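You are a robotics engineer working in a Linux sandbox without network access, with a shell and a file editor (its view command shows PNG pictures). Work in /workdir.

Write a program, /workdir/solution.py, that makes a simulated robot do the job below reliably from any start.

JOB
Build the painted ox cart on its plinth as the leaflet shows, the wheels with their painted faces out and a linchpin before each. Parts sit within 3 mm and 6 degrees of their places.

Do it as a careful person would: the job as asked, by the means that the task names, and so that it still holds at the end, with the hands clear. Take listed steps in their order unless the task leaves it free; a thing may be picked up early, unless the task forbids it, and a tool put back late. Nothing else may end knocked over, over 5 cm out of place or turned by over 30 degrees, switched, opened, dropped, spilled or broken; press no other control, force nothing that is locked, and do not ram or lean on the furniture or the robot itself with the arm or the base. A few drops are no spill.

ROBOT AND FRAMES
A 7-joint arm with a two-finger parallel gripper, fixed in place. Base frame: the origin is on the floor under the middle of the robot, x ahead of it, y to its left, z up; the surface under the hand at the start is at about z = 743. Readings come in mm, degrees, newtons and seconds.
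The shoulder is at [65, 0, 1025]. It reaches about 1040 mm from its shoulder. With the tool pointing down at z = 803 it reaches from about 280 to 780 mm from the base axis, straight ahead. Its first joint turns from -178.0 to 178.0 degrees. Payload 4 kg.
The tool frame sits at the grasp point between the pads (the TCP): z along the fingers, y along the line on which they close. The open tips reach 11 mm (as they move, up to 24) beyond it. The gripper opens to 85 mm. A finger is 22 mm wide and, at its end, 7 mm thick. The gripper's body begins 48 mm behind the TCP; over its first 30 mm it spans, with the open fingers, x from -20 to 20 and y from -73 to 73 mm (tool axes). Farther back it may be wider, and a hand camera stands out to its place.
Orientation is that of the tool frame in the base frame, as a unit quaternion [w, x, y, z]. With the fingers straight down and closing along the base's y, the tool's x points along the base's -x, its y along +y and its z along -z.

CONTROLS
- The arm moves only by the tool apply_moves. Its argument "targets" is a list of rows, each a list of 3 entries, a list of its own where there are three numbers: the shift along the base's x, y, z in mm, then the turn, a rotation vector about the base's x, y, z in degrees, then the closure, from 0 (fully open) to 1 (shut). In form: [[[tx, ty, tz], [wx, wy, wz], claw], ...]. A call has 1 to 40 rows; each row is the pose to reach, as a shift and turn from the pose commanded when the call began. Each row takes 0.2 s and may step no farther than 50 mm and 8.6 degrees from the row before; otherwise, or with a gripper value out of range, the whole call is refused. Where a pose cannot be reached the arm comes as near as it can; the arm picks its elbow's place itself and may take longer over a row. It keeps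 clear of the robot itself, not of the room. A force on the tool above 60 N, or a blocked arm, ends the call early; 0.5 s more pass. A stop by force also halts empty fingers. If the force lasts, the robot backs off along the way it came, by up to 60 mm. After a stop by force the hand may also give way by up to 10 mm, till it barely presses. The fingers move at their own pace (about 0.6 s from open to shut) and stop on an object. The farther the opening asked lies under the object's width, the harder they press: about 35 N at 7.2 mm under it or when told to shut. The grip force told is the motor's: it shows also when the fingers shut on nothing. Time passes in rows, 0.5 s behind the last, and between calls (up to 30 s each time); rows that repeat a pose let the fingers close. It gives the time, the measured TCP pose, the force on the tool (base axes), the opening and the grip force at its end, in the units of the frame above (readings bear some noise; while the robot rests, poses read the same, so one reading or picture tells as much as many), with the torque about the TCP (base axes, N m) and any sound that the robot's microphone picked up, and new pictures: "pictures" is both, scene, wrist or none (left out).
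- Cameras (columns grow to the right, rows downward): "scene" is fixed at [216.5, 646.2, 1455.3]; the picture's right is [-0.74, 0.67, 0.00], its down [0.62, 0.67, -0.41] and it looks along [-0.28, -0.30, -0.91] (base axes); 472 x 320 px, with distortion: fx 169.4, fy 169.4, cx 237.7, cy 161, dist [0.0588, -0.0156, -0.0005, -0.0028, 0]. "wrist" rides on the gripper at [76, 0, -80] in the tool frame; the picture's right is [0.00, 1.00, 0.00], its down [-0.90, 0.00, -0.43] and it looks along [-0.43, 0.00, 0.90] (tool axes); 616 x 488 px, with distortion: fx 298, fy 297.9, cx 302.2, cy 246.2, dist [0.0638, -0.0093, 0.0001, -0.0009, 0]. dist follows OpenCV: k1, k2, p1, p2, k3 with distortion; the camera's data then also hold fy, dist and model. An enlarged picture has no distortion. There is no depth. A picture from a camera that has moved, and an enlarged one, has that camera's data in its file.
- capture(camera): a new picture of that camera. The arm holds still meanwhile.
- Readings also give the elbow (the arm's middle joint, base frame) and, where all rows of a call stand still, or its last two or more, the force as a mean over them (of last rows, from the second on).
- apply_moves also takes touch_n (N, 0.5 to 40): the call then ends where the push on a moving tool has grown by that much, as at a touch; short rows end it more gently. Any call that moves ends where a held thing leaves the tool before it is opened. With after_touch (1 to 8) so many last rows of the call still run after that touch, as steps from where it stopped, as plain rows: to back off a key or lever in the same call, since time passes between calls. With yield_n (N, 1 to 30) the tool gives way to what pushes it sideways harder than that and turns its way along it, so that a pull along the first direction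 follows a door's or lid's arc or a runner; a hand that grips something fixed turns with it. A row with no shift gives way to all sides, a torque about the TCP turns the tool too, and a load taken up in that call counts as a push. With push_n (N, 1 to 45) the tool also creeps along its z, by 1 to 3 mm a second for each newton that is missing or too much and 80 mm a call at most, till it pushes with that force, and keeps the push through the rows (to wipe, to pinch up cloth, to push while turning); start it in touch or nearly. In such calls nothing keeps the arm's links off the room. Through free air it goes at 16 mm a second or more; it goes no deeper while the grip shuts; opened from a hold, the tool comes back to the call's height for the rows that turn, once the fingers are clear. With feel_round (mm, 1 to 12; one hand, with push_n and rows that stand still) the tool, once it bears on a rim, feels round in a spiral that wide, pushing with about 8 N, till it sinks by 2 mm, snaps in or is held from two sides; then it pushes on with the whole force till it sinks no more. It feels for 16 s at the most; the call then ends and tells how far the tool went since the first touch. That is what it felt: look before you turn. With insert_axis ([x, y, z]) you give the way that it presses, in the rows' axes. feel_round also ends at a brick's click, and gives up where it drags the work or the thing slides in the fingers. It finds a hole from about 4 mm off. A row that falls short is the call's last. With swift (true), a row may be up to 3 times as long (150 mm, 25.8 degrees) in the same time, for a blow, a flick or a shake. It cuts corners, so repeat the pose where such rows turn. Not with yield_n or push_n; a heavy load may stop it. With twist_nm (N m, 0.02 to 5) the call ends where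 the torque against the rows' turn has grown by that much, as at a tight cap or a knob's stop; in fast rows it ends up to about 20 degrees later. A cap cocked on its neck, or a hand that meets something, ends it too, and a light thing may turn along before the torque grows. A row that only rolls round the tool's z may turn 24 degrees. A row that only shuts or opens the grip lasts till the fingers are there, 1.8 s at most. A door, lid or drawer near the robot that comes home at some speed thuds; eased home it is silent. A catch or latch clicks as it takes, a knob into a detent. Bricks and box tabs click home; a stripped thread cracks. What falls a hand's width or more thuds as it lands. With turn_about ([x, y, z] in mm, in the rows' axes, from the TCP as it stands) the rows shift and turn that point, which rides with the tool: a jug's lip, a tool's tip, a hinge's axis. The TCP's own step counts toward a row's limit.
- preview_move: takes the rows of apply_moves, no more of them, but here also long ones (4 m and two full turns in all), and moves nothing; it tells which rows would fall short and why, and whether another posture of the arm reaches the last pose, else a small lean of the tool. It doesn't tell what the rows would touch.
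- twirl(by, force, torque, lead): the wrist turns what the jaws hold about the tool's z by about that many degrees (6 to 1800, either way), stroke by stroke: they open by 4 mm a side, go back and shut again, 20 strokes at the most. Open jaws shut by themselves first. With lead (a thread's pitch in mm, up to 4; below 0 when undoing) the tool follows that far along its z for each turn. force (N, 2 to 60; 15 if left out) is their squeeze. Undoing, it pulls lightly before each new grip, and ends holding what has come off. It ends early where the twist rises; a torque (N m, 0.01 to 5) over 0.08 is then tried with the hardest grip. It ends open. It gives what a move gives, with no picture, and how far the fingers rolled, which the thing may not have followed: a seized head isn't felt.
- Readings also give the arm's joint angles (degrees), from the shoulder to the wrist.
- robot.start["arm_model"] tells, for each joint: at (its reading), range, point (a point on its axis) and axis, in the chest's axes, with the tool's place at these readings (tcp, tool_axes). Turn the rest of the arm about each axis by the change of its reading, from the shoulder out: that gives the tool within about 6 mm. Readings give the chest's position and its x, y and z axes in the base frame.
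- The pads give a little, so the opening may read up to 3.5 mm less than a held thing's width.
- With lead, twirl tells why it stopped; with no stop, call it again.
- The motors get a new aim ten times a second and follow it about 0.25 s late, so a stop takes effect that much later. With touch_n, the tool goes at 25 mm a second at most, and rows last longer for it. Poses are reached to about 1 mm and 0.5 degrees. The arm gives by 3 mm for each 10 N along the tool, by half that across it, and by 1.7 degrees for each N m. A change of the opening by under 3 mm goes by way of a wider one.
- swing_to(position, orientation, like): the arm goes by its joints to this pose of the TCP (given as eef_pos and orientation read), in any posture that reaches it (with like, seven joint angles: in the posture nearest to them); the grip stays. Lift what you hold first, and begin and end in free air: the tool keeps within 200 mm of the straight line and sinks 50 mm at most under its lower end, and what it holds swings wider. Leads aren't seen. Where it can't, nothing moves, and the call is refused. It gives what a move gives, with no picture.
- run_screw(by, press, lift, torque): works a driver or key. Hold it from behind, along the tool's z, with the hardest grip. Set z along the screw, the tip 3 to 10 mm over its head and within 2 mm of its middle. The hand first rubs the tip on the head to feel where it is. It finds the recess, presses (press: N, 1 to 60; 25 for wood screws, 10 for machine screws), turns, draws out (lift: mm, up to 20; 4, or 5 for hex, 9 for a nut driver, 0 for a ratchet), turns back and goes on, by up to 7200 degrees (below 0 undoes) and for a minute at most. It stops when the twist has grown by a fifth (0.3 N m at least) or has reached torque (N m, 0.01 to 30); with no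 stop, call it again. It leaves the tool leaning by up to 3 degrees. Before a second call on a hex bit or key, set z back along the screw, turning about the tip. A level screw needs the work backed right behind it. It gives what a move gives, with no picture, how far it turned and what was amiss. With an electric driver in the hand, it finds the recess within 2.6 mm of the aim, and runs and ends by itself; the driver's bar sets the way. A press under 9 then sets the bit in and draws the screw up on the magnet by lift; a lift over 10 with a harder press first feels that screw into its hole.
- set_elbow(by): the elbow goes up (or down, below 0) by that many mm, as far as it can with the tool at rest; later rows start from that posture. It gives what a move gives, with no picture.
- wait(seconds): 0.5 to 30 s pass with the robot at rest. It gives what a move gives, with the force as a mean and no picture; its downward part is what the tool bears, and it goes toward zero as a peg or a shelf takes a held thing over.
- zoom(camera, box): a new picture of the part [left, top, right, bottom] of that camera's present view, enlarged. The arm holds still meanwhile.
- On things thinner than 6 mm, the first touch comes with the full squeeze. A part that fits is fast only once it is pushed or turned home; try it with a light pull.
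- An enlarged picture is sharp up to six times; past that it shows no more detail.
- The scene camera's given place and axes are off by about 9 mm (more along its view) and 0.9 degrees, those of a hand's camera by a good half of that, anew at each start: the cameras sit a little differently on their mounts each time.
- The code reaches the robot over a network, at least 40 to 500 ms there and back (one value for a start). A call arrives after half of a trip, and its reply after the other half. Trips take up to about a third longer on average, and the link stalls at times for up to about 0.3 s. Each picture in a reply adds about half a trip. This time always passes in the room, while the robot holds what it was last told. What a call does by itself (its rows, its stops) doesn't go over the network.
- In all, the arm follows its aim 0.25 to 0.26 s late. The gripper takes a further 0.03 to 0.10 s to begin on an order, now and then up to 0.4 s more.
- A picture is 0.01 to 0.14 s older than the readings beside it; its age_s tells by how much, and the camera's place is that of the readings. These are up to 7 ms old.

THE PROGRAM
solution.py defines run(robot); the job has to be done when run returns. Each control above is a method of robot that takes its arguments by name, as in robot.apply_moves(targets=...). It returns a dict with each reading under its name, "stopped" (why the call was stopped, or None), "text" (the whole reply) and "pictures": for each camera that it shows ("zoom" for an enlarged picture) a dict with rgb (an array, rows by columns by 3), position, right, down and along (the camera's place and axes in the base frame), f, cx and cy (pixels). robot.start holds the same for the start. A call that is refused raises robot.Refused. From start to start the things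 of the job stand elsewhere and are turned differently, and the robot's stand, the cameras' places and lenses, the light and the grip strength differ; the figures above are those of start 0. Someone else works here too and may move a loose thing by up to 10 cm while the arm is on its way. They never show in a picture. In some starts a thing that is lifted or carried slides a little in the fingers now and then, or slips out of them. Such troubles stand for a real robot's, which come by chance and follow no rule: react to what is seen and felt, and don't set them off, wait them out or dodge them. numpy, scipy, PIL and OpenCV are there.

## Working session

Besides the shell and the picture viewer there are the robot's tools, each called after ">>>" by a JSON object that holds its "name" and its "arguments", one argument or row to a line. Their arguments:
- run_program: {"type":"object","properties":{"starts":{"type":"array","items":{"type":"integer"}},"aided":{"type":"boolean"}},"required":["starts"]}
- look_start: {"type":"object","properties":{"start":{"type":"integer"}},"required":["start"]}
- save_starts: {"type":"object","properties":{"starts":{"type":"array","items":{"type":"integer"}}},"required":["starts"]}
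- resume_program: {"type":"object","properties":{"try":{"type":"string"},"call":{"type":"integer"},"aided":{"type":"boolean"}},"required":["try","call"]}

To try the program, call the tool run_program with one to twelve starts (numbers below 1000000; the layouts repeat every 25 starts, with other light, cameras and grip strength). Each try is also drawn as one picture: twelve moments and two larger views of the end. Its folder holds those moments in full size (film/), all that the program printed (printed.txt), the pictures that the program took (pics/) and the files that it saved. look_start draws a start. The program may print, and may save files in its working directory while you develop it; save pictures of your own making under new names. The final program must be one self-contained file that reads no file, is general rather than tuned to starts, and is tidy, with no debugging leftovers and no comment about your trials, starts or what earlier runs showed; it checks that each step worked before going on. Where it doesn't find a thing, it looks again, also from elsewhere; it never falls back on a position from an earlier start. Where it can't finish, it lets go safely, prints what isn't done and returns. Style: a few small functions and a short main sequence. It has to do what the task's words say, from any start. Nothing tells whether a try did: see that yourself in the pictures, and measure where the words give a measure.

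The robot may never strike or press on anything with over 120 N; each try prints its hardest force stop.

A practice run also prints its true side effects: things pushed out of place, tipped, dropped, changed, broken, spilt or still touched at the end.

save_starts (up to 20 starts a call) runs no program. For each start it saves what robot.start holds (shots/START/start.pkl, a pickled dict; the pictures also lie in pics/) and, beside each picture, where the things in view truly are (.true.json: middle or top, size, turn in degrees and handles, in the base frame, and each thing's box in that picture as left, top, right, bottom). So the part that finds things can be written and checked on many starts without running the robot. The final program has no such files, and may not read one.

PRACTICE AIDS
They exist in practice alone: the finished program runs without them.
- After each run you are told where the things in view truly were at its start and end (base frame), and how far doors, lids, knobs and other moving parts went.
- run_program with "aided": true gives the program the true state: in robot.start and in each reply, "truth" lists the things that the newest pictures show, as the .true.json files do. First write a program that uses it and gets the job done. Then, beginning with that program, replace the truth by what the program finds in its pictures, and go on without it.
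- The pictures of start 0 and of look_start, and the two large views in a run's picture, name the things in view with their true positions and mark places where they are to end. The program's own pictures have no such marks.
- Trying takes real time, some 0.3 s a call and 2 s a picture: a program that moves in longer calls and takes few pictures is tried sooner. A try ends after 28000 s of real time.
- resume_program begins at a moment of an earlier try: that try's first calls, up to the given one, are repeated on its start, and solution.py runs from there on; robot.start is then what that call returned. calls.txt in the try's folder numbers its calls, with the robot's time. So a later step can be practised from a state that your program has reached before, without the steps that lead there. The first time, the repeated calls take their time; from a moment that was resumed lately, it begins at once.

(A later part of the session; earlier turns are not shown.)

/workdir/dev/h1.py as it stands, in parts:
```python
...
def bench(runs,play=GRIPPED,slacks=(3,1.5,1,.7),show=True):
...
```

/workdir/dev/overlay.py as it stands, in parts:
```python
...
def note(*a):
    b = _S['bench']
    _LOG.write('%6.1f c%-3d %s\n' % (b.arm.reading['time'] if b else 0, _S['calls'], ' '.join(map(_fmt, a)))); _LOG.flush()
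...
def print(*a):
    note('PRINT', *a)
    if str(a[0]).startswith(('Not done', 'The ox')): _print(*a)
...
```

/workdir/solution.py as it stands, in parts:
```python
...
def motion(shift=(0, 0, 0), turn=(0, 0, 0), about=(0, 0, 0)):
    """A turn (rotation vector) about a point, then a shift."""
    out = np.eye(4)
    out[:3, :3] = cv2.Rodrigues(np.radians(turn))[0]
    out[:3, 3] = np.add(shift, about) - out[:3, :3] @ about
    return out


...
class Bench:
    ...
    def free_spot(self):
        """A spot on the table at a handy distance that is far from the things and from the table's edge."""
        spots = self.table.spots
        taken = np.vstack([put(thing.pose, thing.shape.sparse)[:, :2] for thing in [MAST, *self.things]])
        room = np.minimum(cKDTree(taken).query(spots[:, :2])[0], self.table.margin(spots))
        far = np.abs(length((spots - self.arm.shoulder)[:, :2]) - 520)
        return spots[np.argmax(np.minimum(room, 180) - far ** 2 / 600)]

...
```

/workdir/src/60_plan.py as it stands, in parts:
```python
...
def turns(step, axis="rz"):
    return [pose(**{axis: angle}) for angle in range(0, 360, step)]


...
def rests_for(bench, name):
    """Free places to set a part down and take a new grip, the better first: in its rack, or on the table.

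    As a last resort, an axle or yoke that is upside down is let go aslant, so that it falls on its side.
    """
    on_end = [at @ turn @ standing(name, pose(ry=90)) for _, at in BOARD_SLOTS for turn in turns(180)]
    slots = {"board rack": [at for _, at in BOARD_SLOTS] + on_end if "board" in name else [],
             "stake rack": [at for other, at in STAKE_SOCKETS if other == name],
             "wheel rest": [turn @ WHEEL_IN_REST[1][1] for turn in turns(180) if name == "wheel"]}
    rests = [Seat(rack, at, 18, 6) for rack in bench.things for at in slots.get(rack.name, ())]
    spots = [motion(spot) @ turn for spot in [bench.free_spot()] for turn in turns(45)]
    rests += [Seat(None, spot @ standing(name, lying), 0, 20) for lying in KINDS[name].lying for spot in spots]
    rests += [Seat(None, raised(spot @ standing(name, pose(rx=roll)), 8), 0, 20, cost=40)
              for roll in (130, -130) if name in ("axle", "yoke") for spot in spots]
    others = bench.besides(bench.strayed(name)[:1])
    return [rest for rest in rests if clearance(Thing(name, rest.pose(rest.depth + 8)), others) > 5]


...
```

```bash
cd /workdir; python - <<'E'
p='src/60_plan.py'; s=open(p).read()
s=s.replace("    spots = [motion(spot) @ turn for spot in [bench.free_spot()] for turn in turns(45)]\n","    spots = motion(bench.free_spot()) @ np.array(turns(45))\n")
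open(p,'w').write(s)
E
cat > mk.sh <<'E'
#!/bin/bash
cd /workdir
if [ "$1" = final ]; then cat src/*.py | grep -v '^ *note(' > solution.py
else cat src/*.py dev/overlay.py $1 > solution.py; fi
python -m py_compile solution.py && wc -l solution.py
E
./mk.sh final; awk 'length>120{print FILENAME": "FNR": "length}' solution.py; grep -n "note(" solution.py; python -m pyflakes solution.py 2>&1 | head; python - <<'E'
import ast,re,collections,builtins
s=open('/workdir/solution.py').read(); t=ast.parse(s)
uses=collections.Counter(re.findall(r'[A-Za-z_]\w*',s))
for n in ast.walk(t):
    if isinstance(n,(ast.FunctionDef,ast.ClassDef)) and uses[n.name]<2: print('unused def',n.name)
    if isinstance(n,ast.FunctionDef):
        loads={x.id for x in ast.walk(n) if isinstance(x,ast.Name) and isinstance(x.ctx,ast.Load)}
        st={x.id for x in ast.walk(n) if isinstance(x,ast.Name) and isinstance(x.ctx,ast.Store)}|{a.arg for a in n.args.args}
        for v in st-loads-{'_','self'}: print('unused var',n.name,v)
        if n.end_lineno-n.lineno>28: print('long',n.name,n.end_lineno-n.lineno)
for n in t.body:
    if isinstance(n,ast.Assign):
        for x in ast.walk(n.targets[0]):
            if isinstance(x,ast.Name) and uses[x.id]<2: print('unused const',x.id)
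al={x.attr for x in ast.walk(t) if isinstance(x,ast.Attribute) and isinstance(x.ctx,ast.Load)}
print('attrs never read',{x.attr for x in ast.walk(t) if isinstance(x,ast.Attribute) and isinstance(x.ctx,ast.Store)}-al)
allst={x.id for x in ast.walk(t) if isinstance(x,ast.Name) and isinstance(x.ctx,ast.Store)}|{a.arg for x in ast.walk(t) if isinstance(x,ast.arguments) for a in x.args+([x.vararg] if x.vararg else [])+([x.kwarg] if x.kwarg else [])}|{n.name for n in ast.walk(t) if isinstance(n,(ast.FunctionDef,ast.ClassDef))}|set(dir(builtins))
print('undefined',{x.id for x in ast.walk(t) if isinstance(x,ast.Name)}-allst)
E
grep -n -B2 -A3 "^# -----" solution.py | head -80
```

```text
2016 solution.py
python3.13: No module named pyflakes
long fit 33
long insert 30
attrs never read set()
undefined {'itertools', 'cKDTree', 'np', 'cached_property', 'Rotation', 'setback', 'cv2', 'ConvexHull', 'partial', 'lru_cache'}
14-
15-
16:# ---------------------------------------------------------------- poses
17-
18-def pose(x=0.0, y=0.0, z=0.0, rx=0.0, ry=0.0, rz=0.0):
19-    out = np.eye(4)
--
78-
79-
80:# ---------------------------------------------------------------- models
81-
82-PAINTS = dict(table=(92, 125, 122), brown=(95, 58, 46), wood=(185, 133, 100), red=(188, 60, 52),
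83-              green=(58, 112, 73), orange=(182, 85, 40), rack=(165, 85, 38), sack=(170, 135, 90),
--
292-
293-
294:# ---------------------------------------------------------------- seeing
295-
296-def tint(rgb):
297-    """Two measures of hue and a weak one of brightness, which shading changes little."""
--
796-
797-
798:# ---------------------------------------------------------------- the arm
799-
800-class Setback(Exception):
801-    """A step did not go as planned."""
--
918-
919-
920:# ---------------------------------------------------------------- the bench
921-
922-TABLE = 743.5
923-CAMERA = pose_of([77, 0, -82], np.c_[[0, 1, 0], [-0.9023, 0, -0.431], [-0.431, 0, 0.9023]])
--
1270-
1271-
1272:# ---------------------------------------------------------------- grips and seats
1273-
1274-class Kind:
1275-    """How a part may be gripped, how it may lie on the table, and how it goes home.
--
1604-
1605-
1606:# ---------------------------------------------------------------- shifting a part that cannot be gripped
1607-
1608-def bearings(bench, part, step):
1609-    """Headings all round, first those that run along or across the things nearest to a part."""
--
1685-
1686-
1687:# ---------------------------------------------------------------- moving a part
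1688-
1689-def let_go(bench, opening, door, top):
1690-    """Opens the fingers, slides them off through a door and rises over a height."""
--
1869-
1870-
1871:# ---------------------------------------------------------------- building
1872-
1873-def slide_plinth(bench, shifts):
1874-    """Slides the plinth by a post, the axle or the pole, by the first of the shifts that there is room for."""
```

```bash
cd /workdir; cp solution.py old/final_030.py; md5sum solution.py
```

```text
f479e329917decf7e55f05722e93015d  solution.py
```

>>> {"name": "run_program", "arguments": {
  "starts": [212,213,214,215,216,217,218,219,220,221,222,223]
}}

```text
start 212: the program ran to its end; ended at 1356 s after 623 calls; force stops 0; side effects: none; picture: runs/030_start212/film.png
truly, at the start (base frame, mm): cart plinth middle [376.0, 361.0, 805.0], turned -41.0 degrees; cart axle middle [577.0, 254.0, 760.0], turned -126.0 degrees; cart pole middle [489.0, 277.0, 750.0], turned -46.0 degrees; cart bed middle [691.0, 74.0, 768.0], turned 60.0 degrees; cart wheel middle [244.0, 462.0, 804.0], turned 135.0 degrees; cart wheel middle [447.0, 128.0, 804.0], turned 131.0 degrees; linchpin middle [305.0, 544.0, 749.0], turned -26.0 degrees; linchpin middle [281.0, 576.0, 749.0], turned 147.0 degrees; grooved stake middle [-16.0, 537.0, 796.0], turned -45.0 degrees; grooved stake middle [18.0, 571.0, 796.0], turned -45.0 degrees; grooved stake middle [17.0, 503.0, 796.0], turned -45.0 degrees; grooved stake middle [52.0, 537.0, 796.0], turned -45.0 degrees; long cart board middle [164.0, 646.0, 778.0], turned -43.0 degrees; short cart board middle [103.0, 582.0, 778.0], turned -43.0 degrees; long cart board middle [194.0, 678.0, 778.0], turned -43.0 degrees; short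 cart board middle [133.0, 614.0, 778.0], turned -43.0 degrees
truly, at the end (base frame, mm): cart plinth middle [375.0, 361.0, 805.0], turned -41.0 degrees; cart axle middle [426.0, 419.0, 827.0], turned -40.0 degrees; cart pole middle [372.0, 357.0, 837.0], turned -41.0 degrees; cart bed middle [426.0, 419.0, 869.0], turned 140.0 degrees; cart wheel middle [375.0, 463.0, 819.0], turned 48.0 degrees; cart wheel middle [478.0, 375.0, 819.0], turned 48.0 degrees; linchpin middle [490.0, 364.0, 827.0], turned -132.0 degrees; linchpin middle [362.0, 474.0, 827.0], turned 22.0 degrees; grooved stake middle [347.0, 396.0, 887.0], turned 50.0 degrees; grooved stake middle [436.0, 501.0, 887.0], turned -41.0 degrees; grooved stake middle [415.0, 337.0, 887.0], turned -40.0 degrees; grooved stake middle [505.0, 442.0, 887.0], turned -40.0 degrees; long cart board middle [460.0, 389.0, 890.0], turned 50.0 degrees; short cart board middle [471.0, 471.0, 890.0], turned -40.0 degrees; long cart board middle [391.0, 448.0, 890.0], turned 49.0 degrees; short cart board middle [380.0, 367.0, 890.0], turned 139.0 degrees
Looking for the linchpin.
The ox cart is built.

start 213: the program ran to its end; ended at 1453 s after 667 calls; force stops 0; side effects: none; picture: runs/030_start213/film.png
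truly, at the start (base frame, mm): cart plinth middle [488.0, 395.0, 805.0], turned -53.0 degrees; cart axle middle [629.0, 269.0, 760.0], turned 45.0 degrees; cart pole middle [527.0, 227.0, 750.0], turned -48.0 degrees; cart bed middle [696.0, 161.0, 768.0], turned -117.0 degrees; cart wheel middle [281.0, 499.0, 804.0], turned 146.0 degrees; cart wheel middle [532.0, 97.0, 804.0], turned 111.0 degrees; linchpin middle [175.0, 431.0, 749.0], turned 153.0 degrees; linchpin middle [233.0, 338.0, 749.0], turned -64.0 degrees; grooved stake middle [64.0, 582.0, 796.0], turned -36.0 degrees; grooved stake middle [92.0, 620.0, 796.0], turned -36.0 degrees; grooved stake middle [103.0, 553.0, 796.0], turned -36.0 degrees; grooved stake middle [131.0, 592.0, 796.0], turned -36.0 degrees; long cart board middle [273.0, 709.0, 778.0], turned -55.0 degrees; short cart board middle [201.0, 659.0, 778.0], turned -55.0 degrees; long cart board middle [310.0, 734.0, 778.0], turned -55.0 degrees; short cart board middle [237.0, 684.0, 778.0], turned -55.0 degrees
truly, at the end (base frame, mm): cart plinth middle [484.0, 391.0, 805.0], turned -53.0 degrees; cart axle middle [546.0, 438.0, 827.0], turned -53.0 degrees; cart pole middle [480.0, 389.0, 837.0], turned -53.0 degrees; cart bed middle [546.0, 438.0, 869.0], turned 127.0 degrees; cart wheel middle [505.0, 492.0, 819.0], turned -141.0 degrees; cart wheel middle [587.0, 384.0, 819.0], turned 36.0 degrees; linchpin middle [495.0, 504.0, 827.0], turned 53.0 degrees; linchpin middle [596.0, 372.0, 827.0], turned -128.0 degrees; grooved stake middle [518.0, 360.0, 887.0], turned -53.0 degrees; grooved stake middle [463.0, 432.0, 887.0], turned -53.0 degrees; grooved stake middle [628.0, 443.0, 887.0], turned 37.0 degrees; grooved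 stake middle [573.0, 515.0, 887.0], turned 127.0 degrees; long cart board middle [518.0, 473.0, 890.0], turned -143.0 degrees; short cart board middle [601.0, 479.0, 890.0], turned -53.0 degrees; long cart board middle [573.0, 401.0, 890.0], turned -143.0 degrees; short cart board middle [490.0, 396.0, 890.0], turned 128.0 degrees
The ox cart is built.

start 214: the program ran to its end; ended at 1354 s after 593 calls; force stops 0; side effects: none; picture: runs/030_start214/film.png
truly, at the start (base frame, mm): cart plinth middle [402.0, 298.0, 805.0], turned 134.0 degrees; cart axle middle [657.0, 178.0, 760.0], turned 54.0 degrees; cart pole middle [510.0, 155.0, 750.0], turned -35.0 degrees; cart bed middle [769.0, 71.0, 768.0], turned 137.0 degrees; cart wheel middle [268.0, 368.0, 804.0], turned 131.0 degrees; cart wheel middle [536.0, 33.0, 804.0], turned 158.0 degrees; linchpin middle [176.0, 673.0, 749.0], turned 19.0 degrees; linchpin middle [325.0, 683.0, 749.0], turned 27.0 degrees; grooved stake middle [80.0, 470.0, 796.0], turned -54.0 degrees; grooved stake middle [119.0, 498.0, 796.0], turned -54.0 degrees; grooved stake middle [107.0, 431.0, 796.0], turned -54.0 degrees; grooved stake middle [147.0, 459.0, 796.0], turned -54.0 degrees; long cart board middle [270.0, 573.0, 778.0], turned -52.0 degrees; short cart board middle [201.0, 519.0, 778.0], turned -52.0 degrees; long cart board middle [304.0, 601.0, 778.0], turned -52.0 degrees; short cart board middle [235.0, 546.0, 778.0], turned -52.0 degrees
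truly, at the end (base frame, mm): cart plinth middle [397.0, 282.0, 805.0], turned 133.0 degrees; cart axle middle [341.0, 228.0, 827.0], turned -47.0 degrees; cart pole middle [401.0, 285.0, 837.0], turned 133.0 degrees; cart bed middle [341.0, 229.0, 869.0], turned -47.0 degrees; cart wheel middle [295.0, 278.0, 819.0], turned 43.0 degrees; cart wheel middle [386.0, 179.0, 819.0], turned 43.0 degrees; linchpin middle [397.0, 167.0, 827.0], turned -141.0 degrees; grooved stake middle [260.0, 215.0, 887.0], turned 133.0 degrees; grooved stake middle [321.0, 149.0, 887.0], turned 133.0 degrees; grooved stake middle [361.0, 308.0, 887.0], turned 133.0 degrees; grooved stake middle [422.0, 242.0, 887.0], turned 133.0 degrees; long cart board middle [372.0, 196.0, 890.0], turned 43.0 degrees; short cart board middle [392.0, 275.0, 890.0], turned -47.0 degrees; long cart board middle [311.0, 262.0, 890.0], turned 43.0 degrees; short cart board middle [290.0, 182.0, 890.0], turned 133.0 degrees; ox yoke middle [494.0, 372.0, 850.0], turned 133.0 degrees
The ox cart is built.

start 215: the program ran to its end; ended at 1542 s after 670 calls; force stops 0; side effects: none; picture: runs/030_start215/film.png
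truly, at the start (base frame, mm): cart plinth middle [509.0, -76.0, 805.0], turned -84.0 degrees; cart axle middle [715.0, -421.0, 760.0], turned 73.0 degrees; cart pole middle [427.0, -210.0, 750.0], turned -92.0 degrees; cart bed middle [465.0, -496.0, 768.0], turned -47.0 degrees; cart wheel middle [350.0, 78.0, 804.0], turned 90.0 degrees; cart wheel middle [413.0, -336.0, 804.0], turned 103.0 degrees; linchpin middle [339.0, 140.0, 749.0], turned -152.0 degrees; linchpin middle [711.0, 168.0, 749.0], turned 167.0 degrees; grooved stake middle [309.0, 302.0, 796.0], turned -79.0 degrees; grooved stake middle [356.0, 311.0, 796.0], turned -79.0 degrees; grooved stake middle [319.0, 255.0, 796.0], turned -79.0 degrees; grooved stake middle [366.0, 264.0, 796.0], turned -79.0 degrees; long cart board middle [562.0, 239.0, 778.0], turned -97.0 degrees; short cart board middle [475.0, 249.0, 778.0], turned -97.0 degrees; long cart board middle [606.0, 234.0, 778.0], turned -97.0 degrees; short cart board middle [518.0, 244.0, 778.0], turned -97.0 degrees
truly, at the end (base frame, mm): cart plinth middle [499.0, -79.0, 805.0], turned -84.0 degrees; cart axle middle [576.0, -71.0, 827.0], turned 97.0 degrees; cart pole middle [494.0, -80.0, 837.0], turned -84.0 degrees; cart bed middle [576.0, -72.0, 869.0], turned -83.0 degrees; cart wheel middle [569.0, -4.0, 819.0], turned -172.0 degrees; cart wheel middle [584.0, -138.0, 819.0], turned -173.0 degrees; linchpin middle [585.0, -154.0, 827.0], turned -168.0 degrees; linchpin middle [567.0, 12.0, 827.0], turned 8.0 degrees; grooved stake middle [502.0, -35.0, 887.0], turned -84.0 degrees; grooved stake middle [513.0, -124.0, 887.0], turned -83.0 degrees; grooved stake middle [639.0, -19.0, 887.0], turned -84.0 degrees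; grooved stake middle [650.0, -108.0, 887.0], turned -83.0 degrees; long cart board middle [581.0, -116.0, 890.0], turned 6.0 degrees; short cart board middle [645.0, -64.0, 890.0], turned -83.0 degrees; long cart board middle [570.0, -27.0, 890.0], turned 7.0 degrees; short cart board middle [507.0, -80.0, 890.0], turned 97.0 degrees
Setback: the axle is not where it was.
Looking for the axle.
Looking for the short board.
The ox cart is built.

start 216: the program ran to its end; ended at 1521 s after 662 calls; force stops 0; side effects: none; picture: runs/030_start216/film.png
truly, at the start (base frame, mm): cart plinth middle [545.0, -117.0, 805.0], turned -90.0 degrees; cart axle middle [632.0, -320.0, 760.0], turned -6.0 degrees; cart pole middle [475.0, -244.0, 750.0], turned -88.0 degrees; cart bed middle [645.0, -517.0, 768.0], turned -96.0 degrees; cart wheel middle [414.0, 50.0, 804.0], turned 87.0 degrees; cart wheel middle [409.0, -364.0, 804.0], turned 80.0 degrees; linchpin middle [357.0, 333.0, 749.0], turned 91.0 degrees; linchpin middle [513.0, 12.0, 749.0], turned -88.0 degrees; grooved stake middle [424.0, 267.0, 796.0], turned -115.0 degrees; grooved stake middle [468.0, 247.0, 796.0], turned -115.0 degrees; grooved stake middle [404.0, 224.0, 796.0], turned -115.0 degrees; grooved stake middle [447.0, 203.0, 796.0], turned -115.0 degrees; long cart board middle [702.0, 225.0, 778.0], turned -81.0 degrees; short cart board middle [615.0, 210.0, 778.0], turned -81.0 degrees; long cart board middle [745.0, 232.0, 778.0], turned -81.0 degrees; short cart board middle [658.0, 217.0, 778.0], turned -81.0 degrees
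truly, at the end (base frame, mm): cart plinth middle [610.0, -106.0, 805.0], turned -90.0 degrees; cart axle middle [687.0, -105.0, 827.0], turned -90.0 degrees; cart pole middle [606.0, -106.0, 837.0], turned -90.0 degrees; cart bed middle [688.0, -106.0, 869.0], turned -90.0 degrees; cart wheel middle [688.0, -172.0, 819.0], turned 180.0 degrees; cart wheel middle [687.0, -38.0, 819.0], turned 179.0 degrees; linchpin middle [688.0, -189.0, 827.0], turned 165.0 degrees; linchpin middle [687.0, -22.0, 827.0], turned -8.0 degrees; grooved stake middle [619.0, -61.0, 887.0], turned -90.0 degrees; grooved stake middle [619.0, -151.0, 887.0], turned -90.0 degrees; grooved stake middle [757.0, -61.0, 887.0], turned 0.0 degrees; grooved stake middle [757.0, -151.0, 887.0], turned 180.0 degrees; long cart board middle [688.0, -150.0, 890.0], turned 0.0 degrees; short cart board middle [757.0, -105.0, 890.0], turned 90.0 degrees; long cart board middle [688.0, -60.0, 890.0], turned 180.0 degrees; short cart board middle [619.0, -105.0, 890.0], turned 90.0 degrees
The ox cart is built.

start 217: the program ran to its end; ended at 1492 s after 719 calls; force stops 0; side effects: none; picture: runs/030_start217/film.png
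truly, at the start (base frame, mm): cart plinth middle [540.0, 320.0, 805.0], turned -43.0 degrees; cart axle middle [750.0, 89.0, 760.0], turned -48.0 degrees; cart pole middle [632.0, 200.0, 750.0], turned -45.0 degrees; cart bed middle [873.0, 187.0, 768.0], turned -175.0 degrees; cart wheel middle [320.0, 363.0, 804.0], turned 148.0 degrees; cart wheel middle [598.0, 66.0, 804.0], turned 149.0 degrees; linchpin middle [227.0, 320.0, 749.0], turned 84.0 degrees; linchpin middle [400.0, 415.0, 749.0], turned 64.0 degrees; grooved stake middle [137.0, 503.0, 796.0], turned -47.0 degrees; grooved stake middle [172.0, 536.0, 796.0], turned -47.0 degrees; grooved stake middle [170.0, 468.0, 796.0], turned -47.0 degrees; grooved stake middle [205.0, 501.0, 796.0], turned -47.0 degrees; long cart board middle [330.0, 607.0, 778.0], turned -35.0 degrees; short cart board middle [279.0, 535.0, 778.0], turned -35.0 degrees; long cart board middle [355.0, 643.0, 778.0], turned -35.0 degrees; short cart board middle [304.0, 571.0, 778.0], turned -35.0 degrees
truly, at the end (base frame, mm): cart plinth middle [538.0, 317.0, 805.0], turned -45.0 degrees; cart axle middle [592.0, 372.0, 827.0], turned -45.0 degrees; cart pole middle [534.0, 314.0, 837.0], turned -45.0 degrees; cart bed middle [592.0, 372.0, 869.0], turned -45.0 degrees; cart wheel middle [545.0, 419.0, 819.0], turned -134.0 degrees; cart wheel middle [640.0, 324.0, 819.0], turned -135.0 degrees; linchpin middle [651.0, 312.0, 827.0], turned -150.0 degrees; linchpin middle [533.0, 431.0, 827.0], turned 35.0 degrees; grooved stake middle [511.0, 355.0, 887.0], turned -45.0 degrees; grooved stake middle [575.0, 291.0, 887.0], turned -45.0 degrees; grooved stake middle [609.0, 453.0, 887.0], turned 45.0 degrees;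 grooved stake middle [672.0, 389.0, 887.0], turned -135.0 degrees; long cart board middle [623.0, 340.0, 890.0], turned 45.0 degrees; short cart board middle [640.0, 421.0, 890.0], turned 135.0 degrees; long cart board middle [559.0, 404.0, 890.0], turned -135.0 degrees; short cart board middle [543.0, 323.0, 890.0], turned 135.0 degrees
Setback: the yoke is not where it was.
Looking for the yoke.
The ox cart is built.

start 218: the program ran to its end; ended at 1496 s after 708 calls; force stops 0; side effects: none; picture: runs/030_start218/film.png
truly, at the start (base frame, mm): cart plinth middle [431.0, 357.0, 805.0], turned -51.0 degrees; cart axle middle [615.0, 241.0, 760.0], turned 49.0 degrees; cart pole middle [520.0, 241.0, 750.0], turned -44.0 degrees; cart bed middle [698.0, 182.0, 768.0], turned -49.0 degrees; cart wheel middle [234.0, 409.0, 804.0], turned 116.0 degrees; cart wheel middle [486.0, 85.0, 804.0], turned 126.0 degrees; linchpin middle [161.0, 344.0, 749.0], turned -39.0 degrees; linchpin middle [28.0, 578.0, 749.0], turned -87.0 degrees; grooved stake middle [53.0, 497.0, 796.0], turned -39.0 degrees; grooved stake middle [83.0, 534.0, 796.0], turned -39.0 degrees; grooved stake middle [90.0, 466.0, 796.0], turned -39.0 degrees; grooved stake middle [121.0, 504.0, 796.0], turned -39.0 degrees; long cart board middle [240.0, 657.0, 778.0], turned -32.0 degrees; short cart board middle [194.0, 582.0, 778.0], turned -32.0 degrees; long cart board middle [263.0, 694.0, 778.0], turned -32.0 degrees; short cart board middle [217.0, 619.0, 778.0], turned -32.0 degrees
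truly, at the end (base frame, mm): cart plinth middle [431.0, 357.0, 805.0], turned -51.0 degrees; cart axle middle [491.0, 407.0, 827.0], turned 130.0 degrees; cart pole middle [428.0, 354.0, 837.0], turned -51.0 degrees; cart bed middle [491.0, 407.0, 869.0], turned 130.0 degrees; cart wheel middle [448.0, 458.0, 819.0], turned -138.0 degrees; cart wheel middle [535.0, 355.0, 819.0], turned -139.0 degrees; linchpin middle [545.0, 342.0, 827.0], turned -150.0 degrees; grooved stake middle [467.0, 328.0, 887.0], turned -50.0 degrees; grooved stake middle [409.0, 397.0, 887.0], turned -50.0 degrees; grooved stake middle [573.0, 417.0, 887.0], turned -49.0 degrees; grooved stake middle [514.0, 486.0, 887.0], turned -50.0 degrees; long cart board middle [461.0, 441.0, 890.0], turned 40.0 degrees; short cart board middle [543.0, 451.0, 890.0], turned -50.0 degrees; long cart board middle [520.0, 372.0, 890.0], turned 40.0 degrees; short cart board middle [438.0, 363.0, 890.0], turned 130.0 degrees; ox yoke middle [329.0, 273.0, 850.0], turned 130.0 degrees
Looking for the pole.
Looking for the linchpin.
The ox cart is built.

start 219: the program ran to its end; ended at 1248 s after 578 calls; force stops 0; side effects: none; picture: runs/030_start219/film.png
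truly, at the start (base frame, mm): cart plinth middle [398.0, 286.0, 805.0], turned 135.0 degrees; cart axle middle [661.0, 213.0, 760.0], turned 47.0 degrees; cart pole middle [577.0, 233.0, 750.0], turned -32.0 degrees; cart bed middle [786.0, 31.0, 768.0], turned -31.0 degrees; cart wheel middle [230.0, 321.0, 804.0], turned 135.0 degrees; cart wheel middle [540.0, 9.0, 804.0], turned 133.0 degrees; linchpin middle [140.0, 340.0, 749.0], turned -141.0 degrees; linchpin middle [91.0, 573.0, 749.0], turned -100.0 degrees; grooved stake middle [102.0, 468.0, 796.0], turned -27.0 degrees; grooved stake middle [124.0, 511.0, 796.0], turned -27.0 degrees; grooved stake middle [145.0, 446.0, 796.0], turned -27.0 degrees; grooved stake middle [166.0, 489.0, 796.0], turned -27.0 degrees; long cart board middle [325.0, 584.0, 778.0], turned -36.0 degrees; short cart board middle [273.0, 512.0, 778.0], turned -36.0 degrees; long cart board middle [350.0, 620.0, 778.0], turned -36.0 degrees; short cart board middle [299.0, 548.0, 778.0], turned -36.0 degrees
truly, at the end (base frame, mm): cart plinth middle [398.0, 286.0, 805.0], turned 135.0 degrees; cart axle middle [344.0, 231.0, 827.0], turned -44.0 degrees; cart pole middle [402.0, 290.0, 837.0], turned 135.0 degrees; cart bed middle [344.0, 231.0, 869.0], turned 136.0 degrees; cart wheel middle [295.0, 279.0, 819.0], turned -134.0 degrees; cart wheel middle [392.0, 184.0, 819.0], turned -134.0 degrees; linchpin middle [404.0, 172.0, 827.0], turned -128.0 degrees; linchpin middle [284.0, 289.0, 827.0], turned 48.0 degrees; grooved stake middle [264.0, 213.0, 887.0], turned 136.0 degrees; grooved stake middle [328.0, 151.0, 887.0], turned 136.0 degrees; grooved stake middle [360.0, 312.0, 887.0], turned 136.0 degrees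; grooved stake middle [425.0, 249.0, 887.0], turned 136.0 degrees; long cart board middle [376.0, 201.0, 890.0], turned 46.0 degrees; short cart board middle [392.0, 280.0, 890.0], turned -44.0 degrees; long cart board middle [312.0, 263.0, 890.0], turned 46.0 degrees; short cart board middle [295.0, 182.0, 890.0], turned 136.0 degrees
The ox cart is built.

start 220: the program ran to its end; ended at 1266 s after 560 calls; force stops 0; side effects: none; picture: runs/030_start220/film.png
truly, at the start (base frame, mm): cart plinth middle [486.0, 24.0, 805.0], turned -91.0 degrees; cart axle middle [571.0, -202.0, 760.0], turned 6.0 degrees; cart pole middle [500.0, -127.0, 750.0], turned -82.0 degrees; cart bed middle [641.0, -367.0, 768.0], turned 27.0 degrees; cart wheel middle [330.0, 185.0, 804.0], turned 95.0 degrees; cart wheel middle [327.0, -213.0, 804.0], turned 88.0 degrees; linchpin middle [372.0, 457.0, 749.0], turned 73.0 degrees; linchpin middle [307.0, 452.0, 749.0], turned -70.0 degrees; grooved stake middle [346.0, 360.0, 796.0], turned -89.0 degrees; grooved stake middle [394.0, 361.0, 796.0], turned -89.0 degrees; grooved stake middle [347.0, 312.0, 796.0], turned -89.0 degrees; grooved stake middle [395.0, 313.0, 796.0], turned -89.0 degrees; long cart board middle [552.0, 310.0, 778.0], turned -82.0 degrees; short cart board middle [465.0, 298.0, 778.0], turned -82.0 degrees; long cart board middle [596.0, 317.0, 778.0], turned -82.0 degrees; short cart board middle [509.0, 304.0, 778.0], turned -82.0 degrees
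truly, at the end (base frame, mm): cart plinth middle [486.0, 24.0, 805.0], turned -91.0 degrees; cart axle middle [564.0, 22.0, 827.0], turned -91.0 degrees; cart pole middle [481.0, 24.0, 837.0], turned -91.0 degrees; cart bed middle [564.0, 23.0, 869.0], turned -91.0 degrees; cart wheel middle [563.0, -45.0, 819.0], turned 1.0 degrees; cart wheel middle [565.0, 90.0, 819.0], turned 1.0 degrees; linchpin middle [562.0, -62.0, 827.0], turned 179.0 degrees; grooved stake middle [494.0, -22.0, 887.0], turned -91.0 degrees; grooved stake middle [495.0, 68.0, 887.0], turned -91.0 degrees; grooved stake middle [632.0, -23.0, 887.0], turned -91.0 degrees; grooved stake middle [633.0, 66.0, 887.0], turned -91.0 degrees; long cart board middle [564.0, 67.0, 890.0], turned -1.0 degrees; short cart board middle [633.0, 21.0, 890.0], turned -91.0 degrees; long cart board middle [563.0, -22.0, 890.0], turned -1.0 degrees; short cart board middle [494.0, 23.0, 890.0], turned 89.0 degrees; ox yoke middle [354.0, 27.0, 850.0], turned -91.0 degrees
The ox cart is built.

start 221: the program ran to its end; ended at 1613 s after 680 calls; force stops 0; side effects: none; picture: runs/030_start221/film.png
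truly, at the start (base frame, mm): cart plinth middle [423.0, 356.0, 805.0], turned -41.0 degrees; cart axle middle [653.0, 278.0, 760.0], turned 24.0 degrees; cart pole middle [556.0, 302.0, 750.0], turned -42.0 degrees; cart bed middle [783.0, 159.0, 768.0], turned 160.0 degrees; cart wheel middle [280.0, 442.0, 804.0], turned 147.0 degrees; cart wheel middle [527.0, 117.0, 804.0], turned 163.0 degrees; linchpin middle [401.0, 567.0, 749.0], turned 140.0 degrees; linchpin middle [347.0, 514.0, 749.0], turned -33.0 degrees; grooved stake middle [33.0, 532.0, 796.0], turned -42.0 degrees; grooved stake middle [65.0, 568.0, 796.0], turned -42.0 degrees; grooved stake middle [69.0, 500.0, 796.0], turned -42.0 degrees; grooved stake middle [101.0, 535.0, 796.0], turned -42.0 degrees; long cart board middle [260.0, 654.0, 778.0], turned -48.0 degrees; short cart board middle [195.0, 595.0, 778.0], turned -48.0 degrees; long cart board middle [292.0, 684.0, 778.0], turned -48.0 degrees; short cart board middle [227.0, 625.0, 778.0], turned -48.0 degrees
truly, at the end (base frame, mm): cart plinth middle [422.0, 356.0, 805.0], turned -41.0 degrees; cart axle middle [473.0, 414.0, 827.0], turned -40.0 degrees; cart pole middle [419.0, 352.0, 837.0], turned -41.0 degrees; cart bed middle [473.0, 414.0, 869.0], turned 140.0 degrees; cart wheel middle [422.0, 458.0, 819.0], turned -129.0 degrees; cart wheel middle [525.0, 370.0, 819.0], turned -129.0 degrees; linchpin middle [538.0, 359.0, 827.0], turned -128.0 degrees; grooved stake middle [394.0, 391.0, 887.0], turned -40.0 degrees; grooved stake middle [463.0, 333.0, 887.0], turned -40.0 degrees; grooved stake middle [484.0, 496.0, 887.0], turned -41.0 degrees; grooved stake middle [552.0, 437.0, 887.0], turned -40.0 degrees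; long cart board middle [507.0, 385.0, 890.0], turned 49.0 degrees; short cart board middle [518.0, 466.0, 890.0], turned -40.0 degrees; long cart board middle [439.0, 443.0, 890.0], turned 49.0 degrees; short cart board middle [429.0, 362.0, 890.0], turned 140.0 degrees; ox yoke middle [336.0, 256.0, 850.0], turned -41.0 degrees
Setback: a part slipped out of the fingers.
Looking for the pole.
Setback: a part slipped out of the fingers.
Looking for the linchpin.
The ox cart is built.

start 222: the program ran to its end; ended at 1292 s after 604 calls; force stops 0; side effects: none; picture: runs/030_start222/film.png
truly, at the start (base frame, mm): cart plinth middle [466.0, 12.0, 805.0], turned 95.0 degrees; cart axle middle [575.0, -213.0, 760.0], turned 7.0 degrees; cart pole middle [499.0, -137.0, 750.0], turned -89.0 degrees; cart bed middle [587.0, -347.0, 768.0], turned 171.0 degrees; cart wheel middle [380.0, 168.0, 804.0], turned 87.0 degrees; cart wheel middle [383.0, -256.0, 804.0], turned 85.0 degrees; linchpin middle [410.0, 457.0, 749.0], turned 117.0 degrees; linchpin middle [430.0, 236.0, 749.0], turned -112.0 degrees; grooved stake middle [363.0, 395.0, 796.0], turned -96.0 degrees; grooved stake middle [411.0, 389.0, 796.0], turned -96.0 degrees; grooved stake middle [358.0, 347.0, 796.0], turned -96.0 degrees; grooved stake middle [406.0, 342.0, 796.0], turned -96.0 degrees; long cart board middle [682.0, 312.0, 778.0], turned -108.0 degrees; short cart board middle [598.0, 338.0, 778.0], turned -108.0 degrees; long cart board middle [724.0, 299.0, 778.0], turned -108.0 degrees; short cart board middle [640.0, 325.0, 778.0], turned -108.0 degrees
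truly, at the end (base frame, mm): cart plinth middle [450.0, 1.0, 805.0], turned 94.0 degrees; cart axle middle [372.0, -4.0, 827.0], turned 94.0 degrees; cart pole middle [455.0, 2.0, 837.0], turned 94.0 degrees; cart bed middle [372.0, -4.0, 869.0], turned 94.0 degrees; cart wheel middle [368.0, 63.0, 819.0], turned 4.0 degrees; cart wheel middle [377.0, -71.0, 819.0], turned 4.0 degrees; linchpin middle [378.0, -88.0, 827.0], turned -178.0 degrees; linchpin middle [367.0, 79.0, 827.0], turned 2.0 degrees; grooved stake middle [301.0, 36.0, 887.0], turned 93.0 degrees; grooved stake middle [306.0, -53.0, 887.0], turned 94.0 degrees; grooved stake middle [438.0, 46.0, 887.0], turned 94.0 degrees; grooved stake middle [444.0, -44.0, 887.0], turned 94.0 degrees; long cart board middle [376.0, -49.0, 890.0], turned 4.0 degrees; short cart board middle [441.0, 1.0, 890.0], turned -86.0 degrees; long cart board middle [370.0, 41.0, 890.0], turned 4.0 degrees; short cart board middle [303.0, -9.0, 890.0], turned 94.0 degrees
The ox cart is built.

start 223: the program ran to its end; ended at 2643 s after 1141 calls; force stops 0; side effects: none; picture: runs/030_start223/film.png
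truly, at the start (base frame, mm): cart plinth middle [454.0, -128.0, 805.0], turned -87.0 degrees; cart axle middle [527.0, -382.0, 760.0], turned -12.0 degrees; cart pole middle [512.0, -278.0, 750.0], turned -93.0 degrees; cart bed middle [542.0, -521.0, 768.0], turned -129.0 degrees; cart wheel middle [342.0, 47.0, 804.0], turned 109.0 degrees; cart wheel middle [344.0, -409.0, 804.0], turned 83.0 degrees; linchpin middle [676.0, -45.0, 749.0], turned 143.0 degrees; linchpin middle [370.0, 310.0, 749.0], turned -177.0 degrees; grooved stake middle [322.0, 230.0, 796.0], turned -87.0 degrees; grooved stake middle [370.0, 233.0, 796.0], turned -87.0 degrees; grooved stake middle [324.0, 182.0, 796.0], turned -87.0 degrees; grooved stake middle [372.0, 185.0, 796.0], turned -87.0 degrees; long cart board middle [541.0, 160.0, 778.0], turned -80.0 degrees; short cart board middle [454.0, 146.0, 778.0], turned -80.0 degrees; long cart board middle [584.0, 168.0, 778.0], turned -80.0 degrees; short cart board middle [497.0, 153.0, 778.0], turned -80.0 degrees
truly, at the end (base frame, mm): cart plinth middle [385.0, -137.0, 805.0], turned -87.0 degrees; cart axle middle [462.0, -132.0, 827.0], turned 93.0 degrees; cart pole middle [379.0, -137.0, 840.0], turned -86.0 degrees; cart bed middle [463.0, -133.0, 869.0], turned -86.0 degrees; cart wheel middle [466.0, -200.0, 819.0], turned 5.0 degrees; cart wheel middle [458.0, -65.0, 819.0], turned 5.0 degrees; linchpin middle [457.0, -48.0, 827.0], turned 6.0 degrees; grooved stake middle [392.0, -93.0, 890.0], turned -86.0 degrees; grooved stake middle [398.0, -182.0, 890.0], turned -85.0 degrees; grooved stake middle [529.0, -83.0, 884.0], turned -86.0 degrees; grooved stake middle [536.0, -172.0, 884.0], turned -86.0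 degrees; long cart board middle [745.0, -88.0, 773.0], turned -139.0 degrees; short cart board middle [525.0, 164.0, 778.0], turned -96.0 degrees; long cart board middle [656.0, 152.0, 778.0], turned -96.0 degrees; short cart board middle [569.0, 160.0, 778.0], turned -96.0 degrees; ox yoke middle [697.0, 197.0, 755.0], turned -105.0 degrees
Setback: a part slipped out of the fingers.
Looking for the bed.
Setback: a part slipped out of the fingers.
Looking for the bed.
Setback: a part slipped out of the fingers.
Looking for the bed.
Setback: a part slipped out of the fingers.
Looking for the long board.
Setback: the long board does not go home.
Looking for the plinth.
Setback: the long board does not go home.
Looking for the plinth.
Setback: the board rack is not where it was.
Looking for the board rack.
Setback: the board rack is not where it was.
Looking for the board rack.
Looking for the long board.
Setback: the yoke is not where it was.
Looking for the yoke.
Setback: the board rack is not where it was.
Looking for the board rack.
Setback: the plinth is not where it was.
Looking for the plinth.
Setback: the plinth is not where it was.
Looking for the plinth.
Setback: the board rack is not where it was.
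Looking for the board rack.
Setback: the board rack is not where it was.
Looking for the board rack.
Not done: long board, long board, short board, short board, yoke.
```

View /workdir/runs/030_start223/film.png

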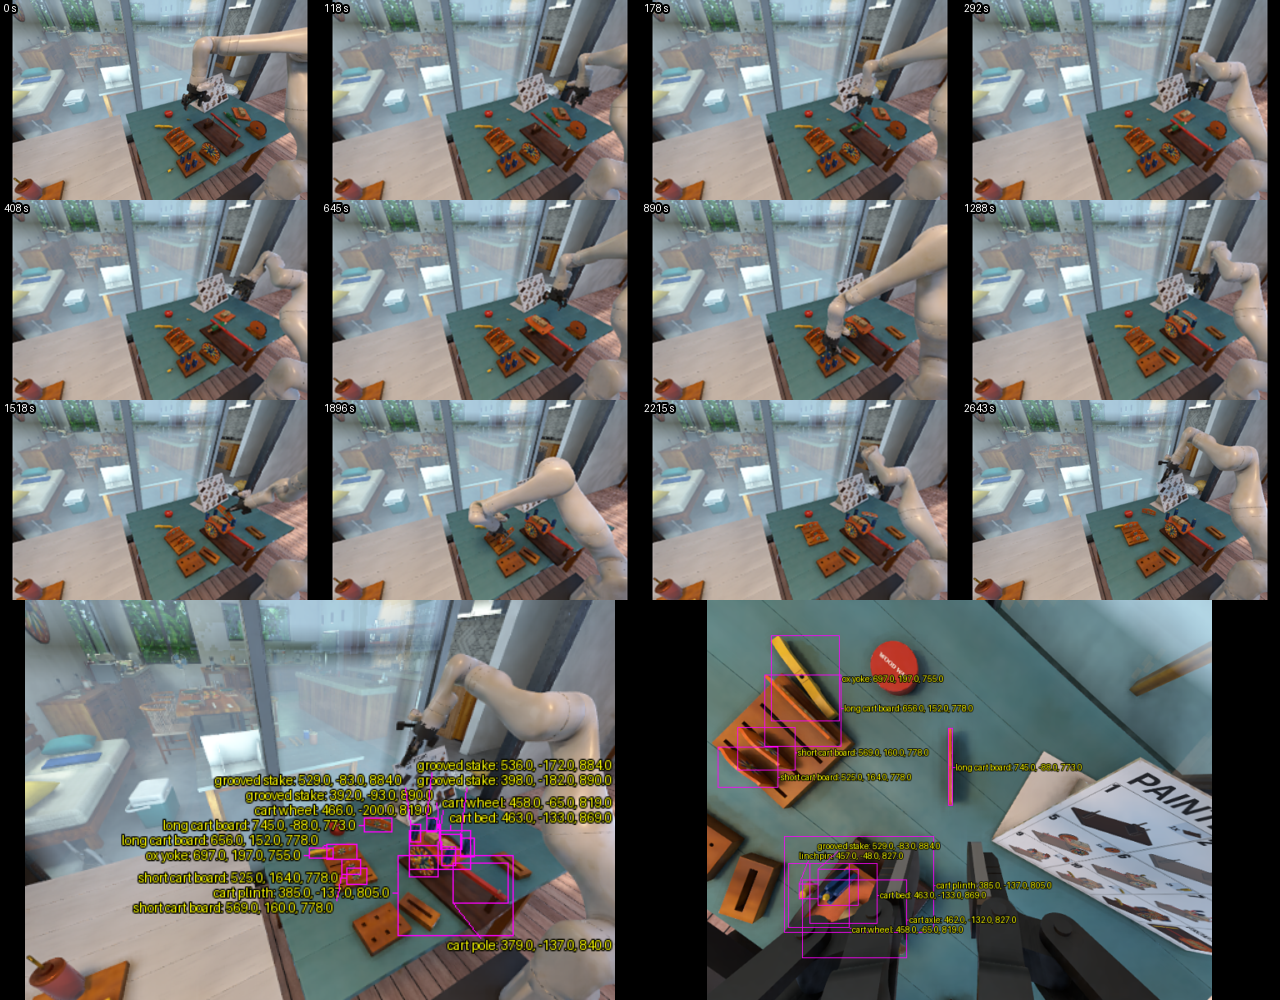

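```bash
cd /workdir/runs/030_start223; ls; ls pics | head -5; ls pics | wc -l; head -c 1500 calls.txt; cat printed.txt | head -50
```

```text
calls.txt
film
film.png
pics
printed.txt
solution.py
000_scene.json
000_scene.png
000_wrist.json
000_wrist.png
004_wrist.json
588
1 4.4 s swing_to
2 8.7 s swing_to
3 8.8 s capture
4 10.8 s swing_to
5 10.9 s capture
6 13.0 s swing_to
7 13.1 s capture
8 15.3 s swing_to
9 15.4 s capture
10 17.4 s swing_to
11 17.5 s capture
12 52.5 s swing_to
13 52.6 s capture
14 57.7 s swing_to
15 57.8 s capture
16 62.9 s swing_to
17 63.0 s capture
18 66.8 s swing_to
19 66.8 s capture
20 102.2 s swing_to
21 107.6 s swing_to
22 107.7 s capture
23 112.4 s swing_to
24 112.5 s capture
25 117.7 s swing_to
26 117.8 s capture
27 123.5 s swing_to
28 123.6 s capture
29 125.2 s apply_moves
30 131.2 s swing_to
31 131.3 s capture
32 133.3 s apply_moves
33 133.4 s capture
34 134.3 s apply_moves
35 135.5 s apply_moves
36 137.9 s apply_moves
37 139.1 s apply_moves
38 141.3 s apply_moves
39 143.1 s apply_moves
40 148.3 s swing_to
41 148.4 s capture
42 150.4 s apply_moves
43 152.4 s apply_moves
44 152.4 s capture
45 154.3 s apply_moves
46 154.4 s capture
47 156.0 s apply_moves
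48 163.9 s apply_moves
49 165.1 s apply_moves
50 167.1 s apply_moves
51 168.1 s apply_moves
52 168.1 s capture
53 169.6 s apply_moves
54 171.0 s apply_moves
55 177.6 s swing_to
56 177.7 s capture
57 183.3 s swing_to
58 183.4 s capture
59 185.3 s apply_moves
60 189.8 s swing_to
61 189.9 s capture
62 192.1 s apply_moves
63 192.2 s capture
64 193.1 s apply_moves
65 195.5 s apply_moves
66 196.7 s apply_moves
67 198.9 s apply_moves
68 200.7 s apply_moves
69 203.4 s swing_to
70 203.4 s capture
71 205.4 s apply_moves
72 206.4 s apply_moves
73 206.5 s capture
74 208.5 s applSetback: a part slipped out of the fingers.
Looking for the bed.
Setback: a part slipped out of the fingers.
Looking for the bed.
Setback: a part slipped out of the fingers.
Looking for the bed.
Setback: a part slipped out of the fingers.
Looking for the long board.
Setback: the long board does not go home.
Looking for the plinth.
Setback: the long board does not go home.
Looking for the plinth.
Setback: the board rack is not where it was.
Looking for the board rack.
Setback: the board rack is not where it was.
Looking for the board rack.
Looking for the long board.
Setback: the yoke is not where it was.
Looking for the yoke.
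Setback: the board rack is not where it was.
Looking for the board rack.
Setback: the plinth is not where it was.
Looking for the plinth.
Setback: the plinth is not where it was.
Looking for the plinth.
Setback: the board rack is not where it was.
Looking for the board rack.
Setback: the board rack is not where it was.
Looking for the board rack.
Not done: long board, long board, short board, short board, yoke.
```

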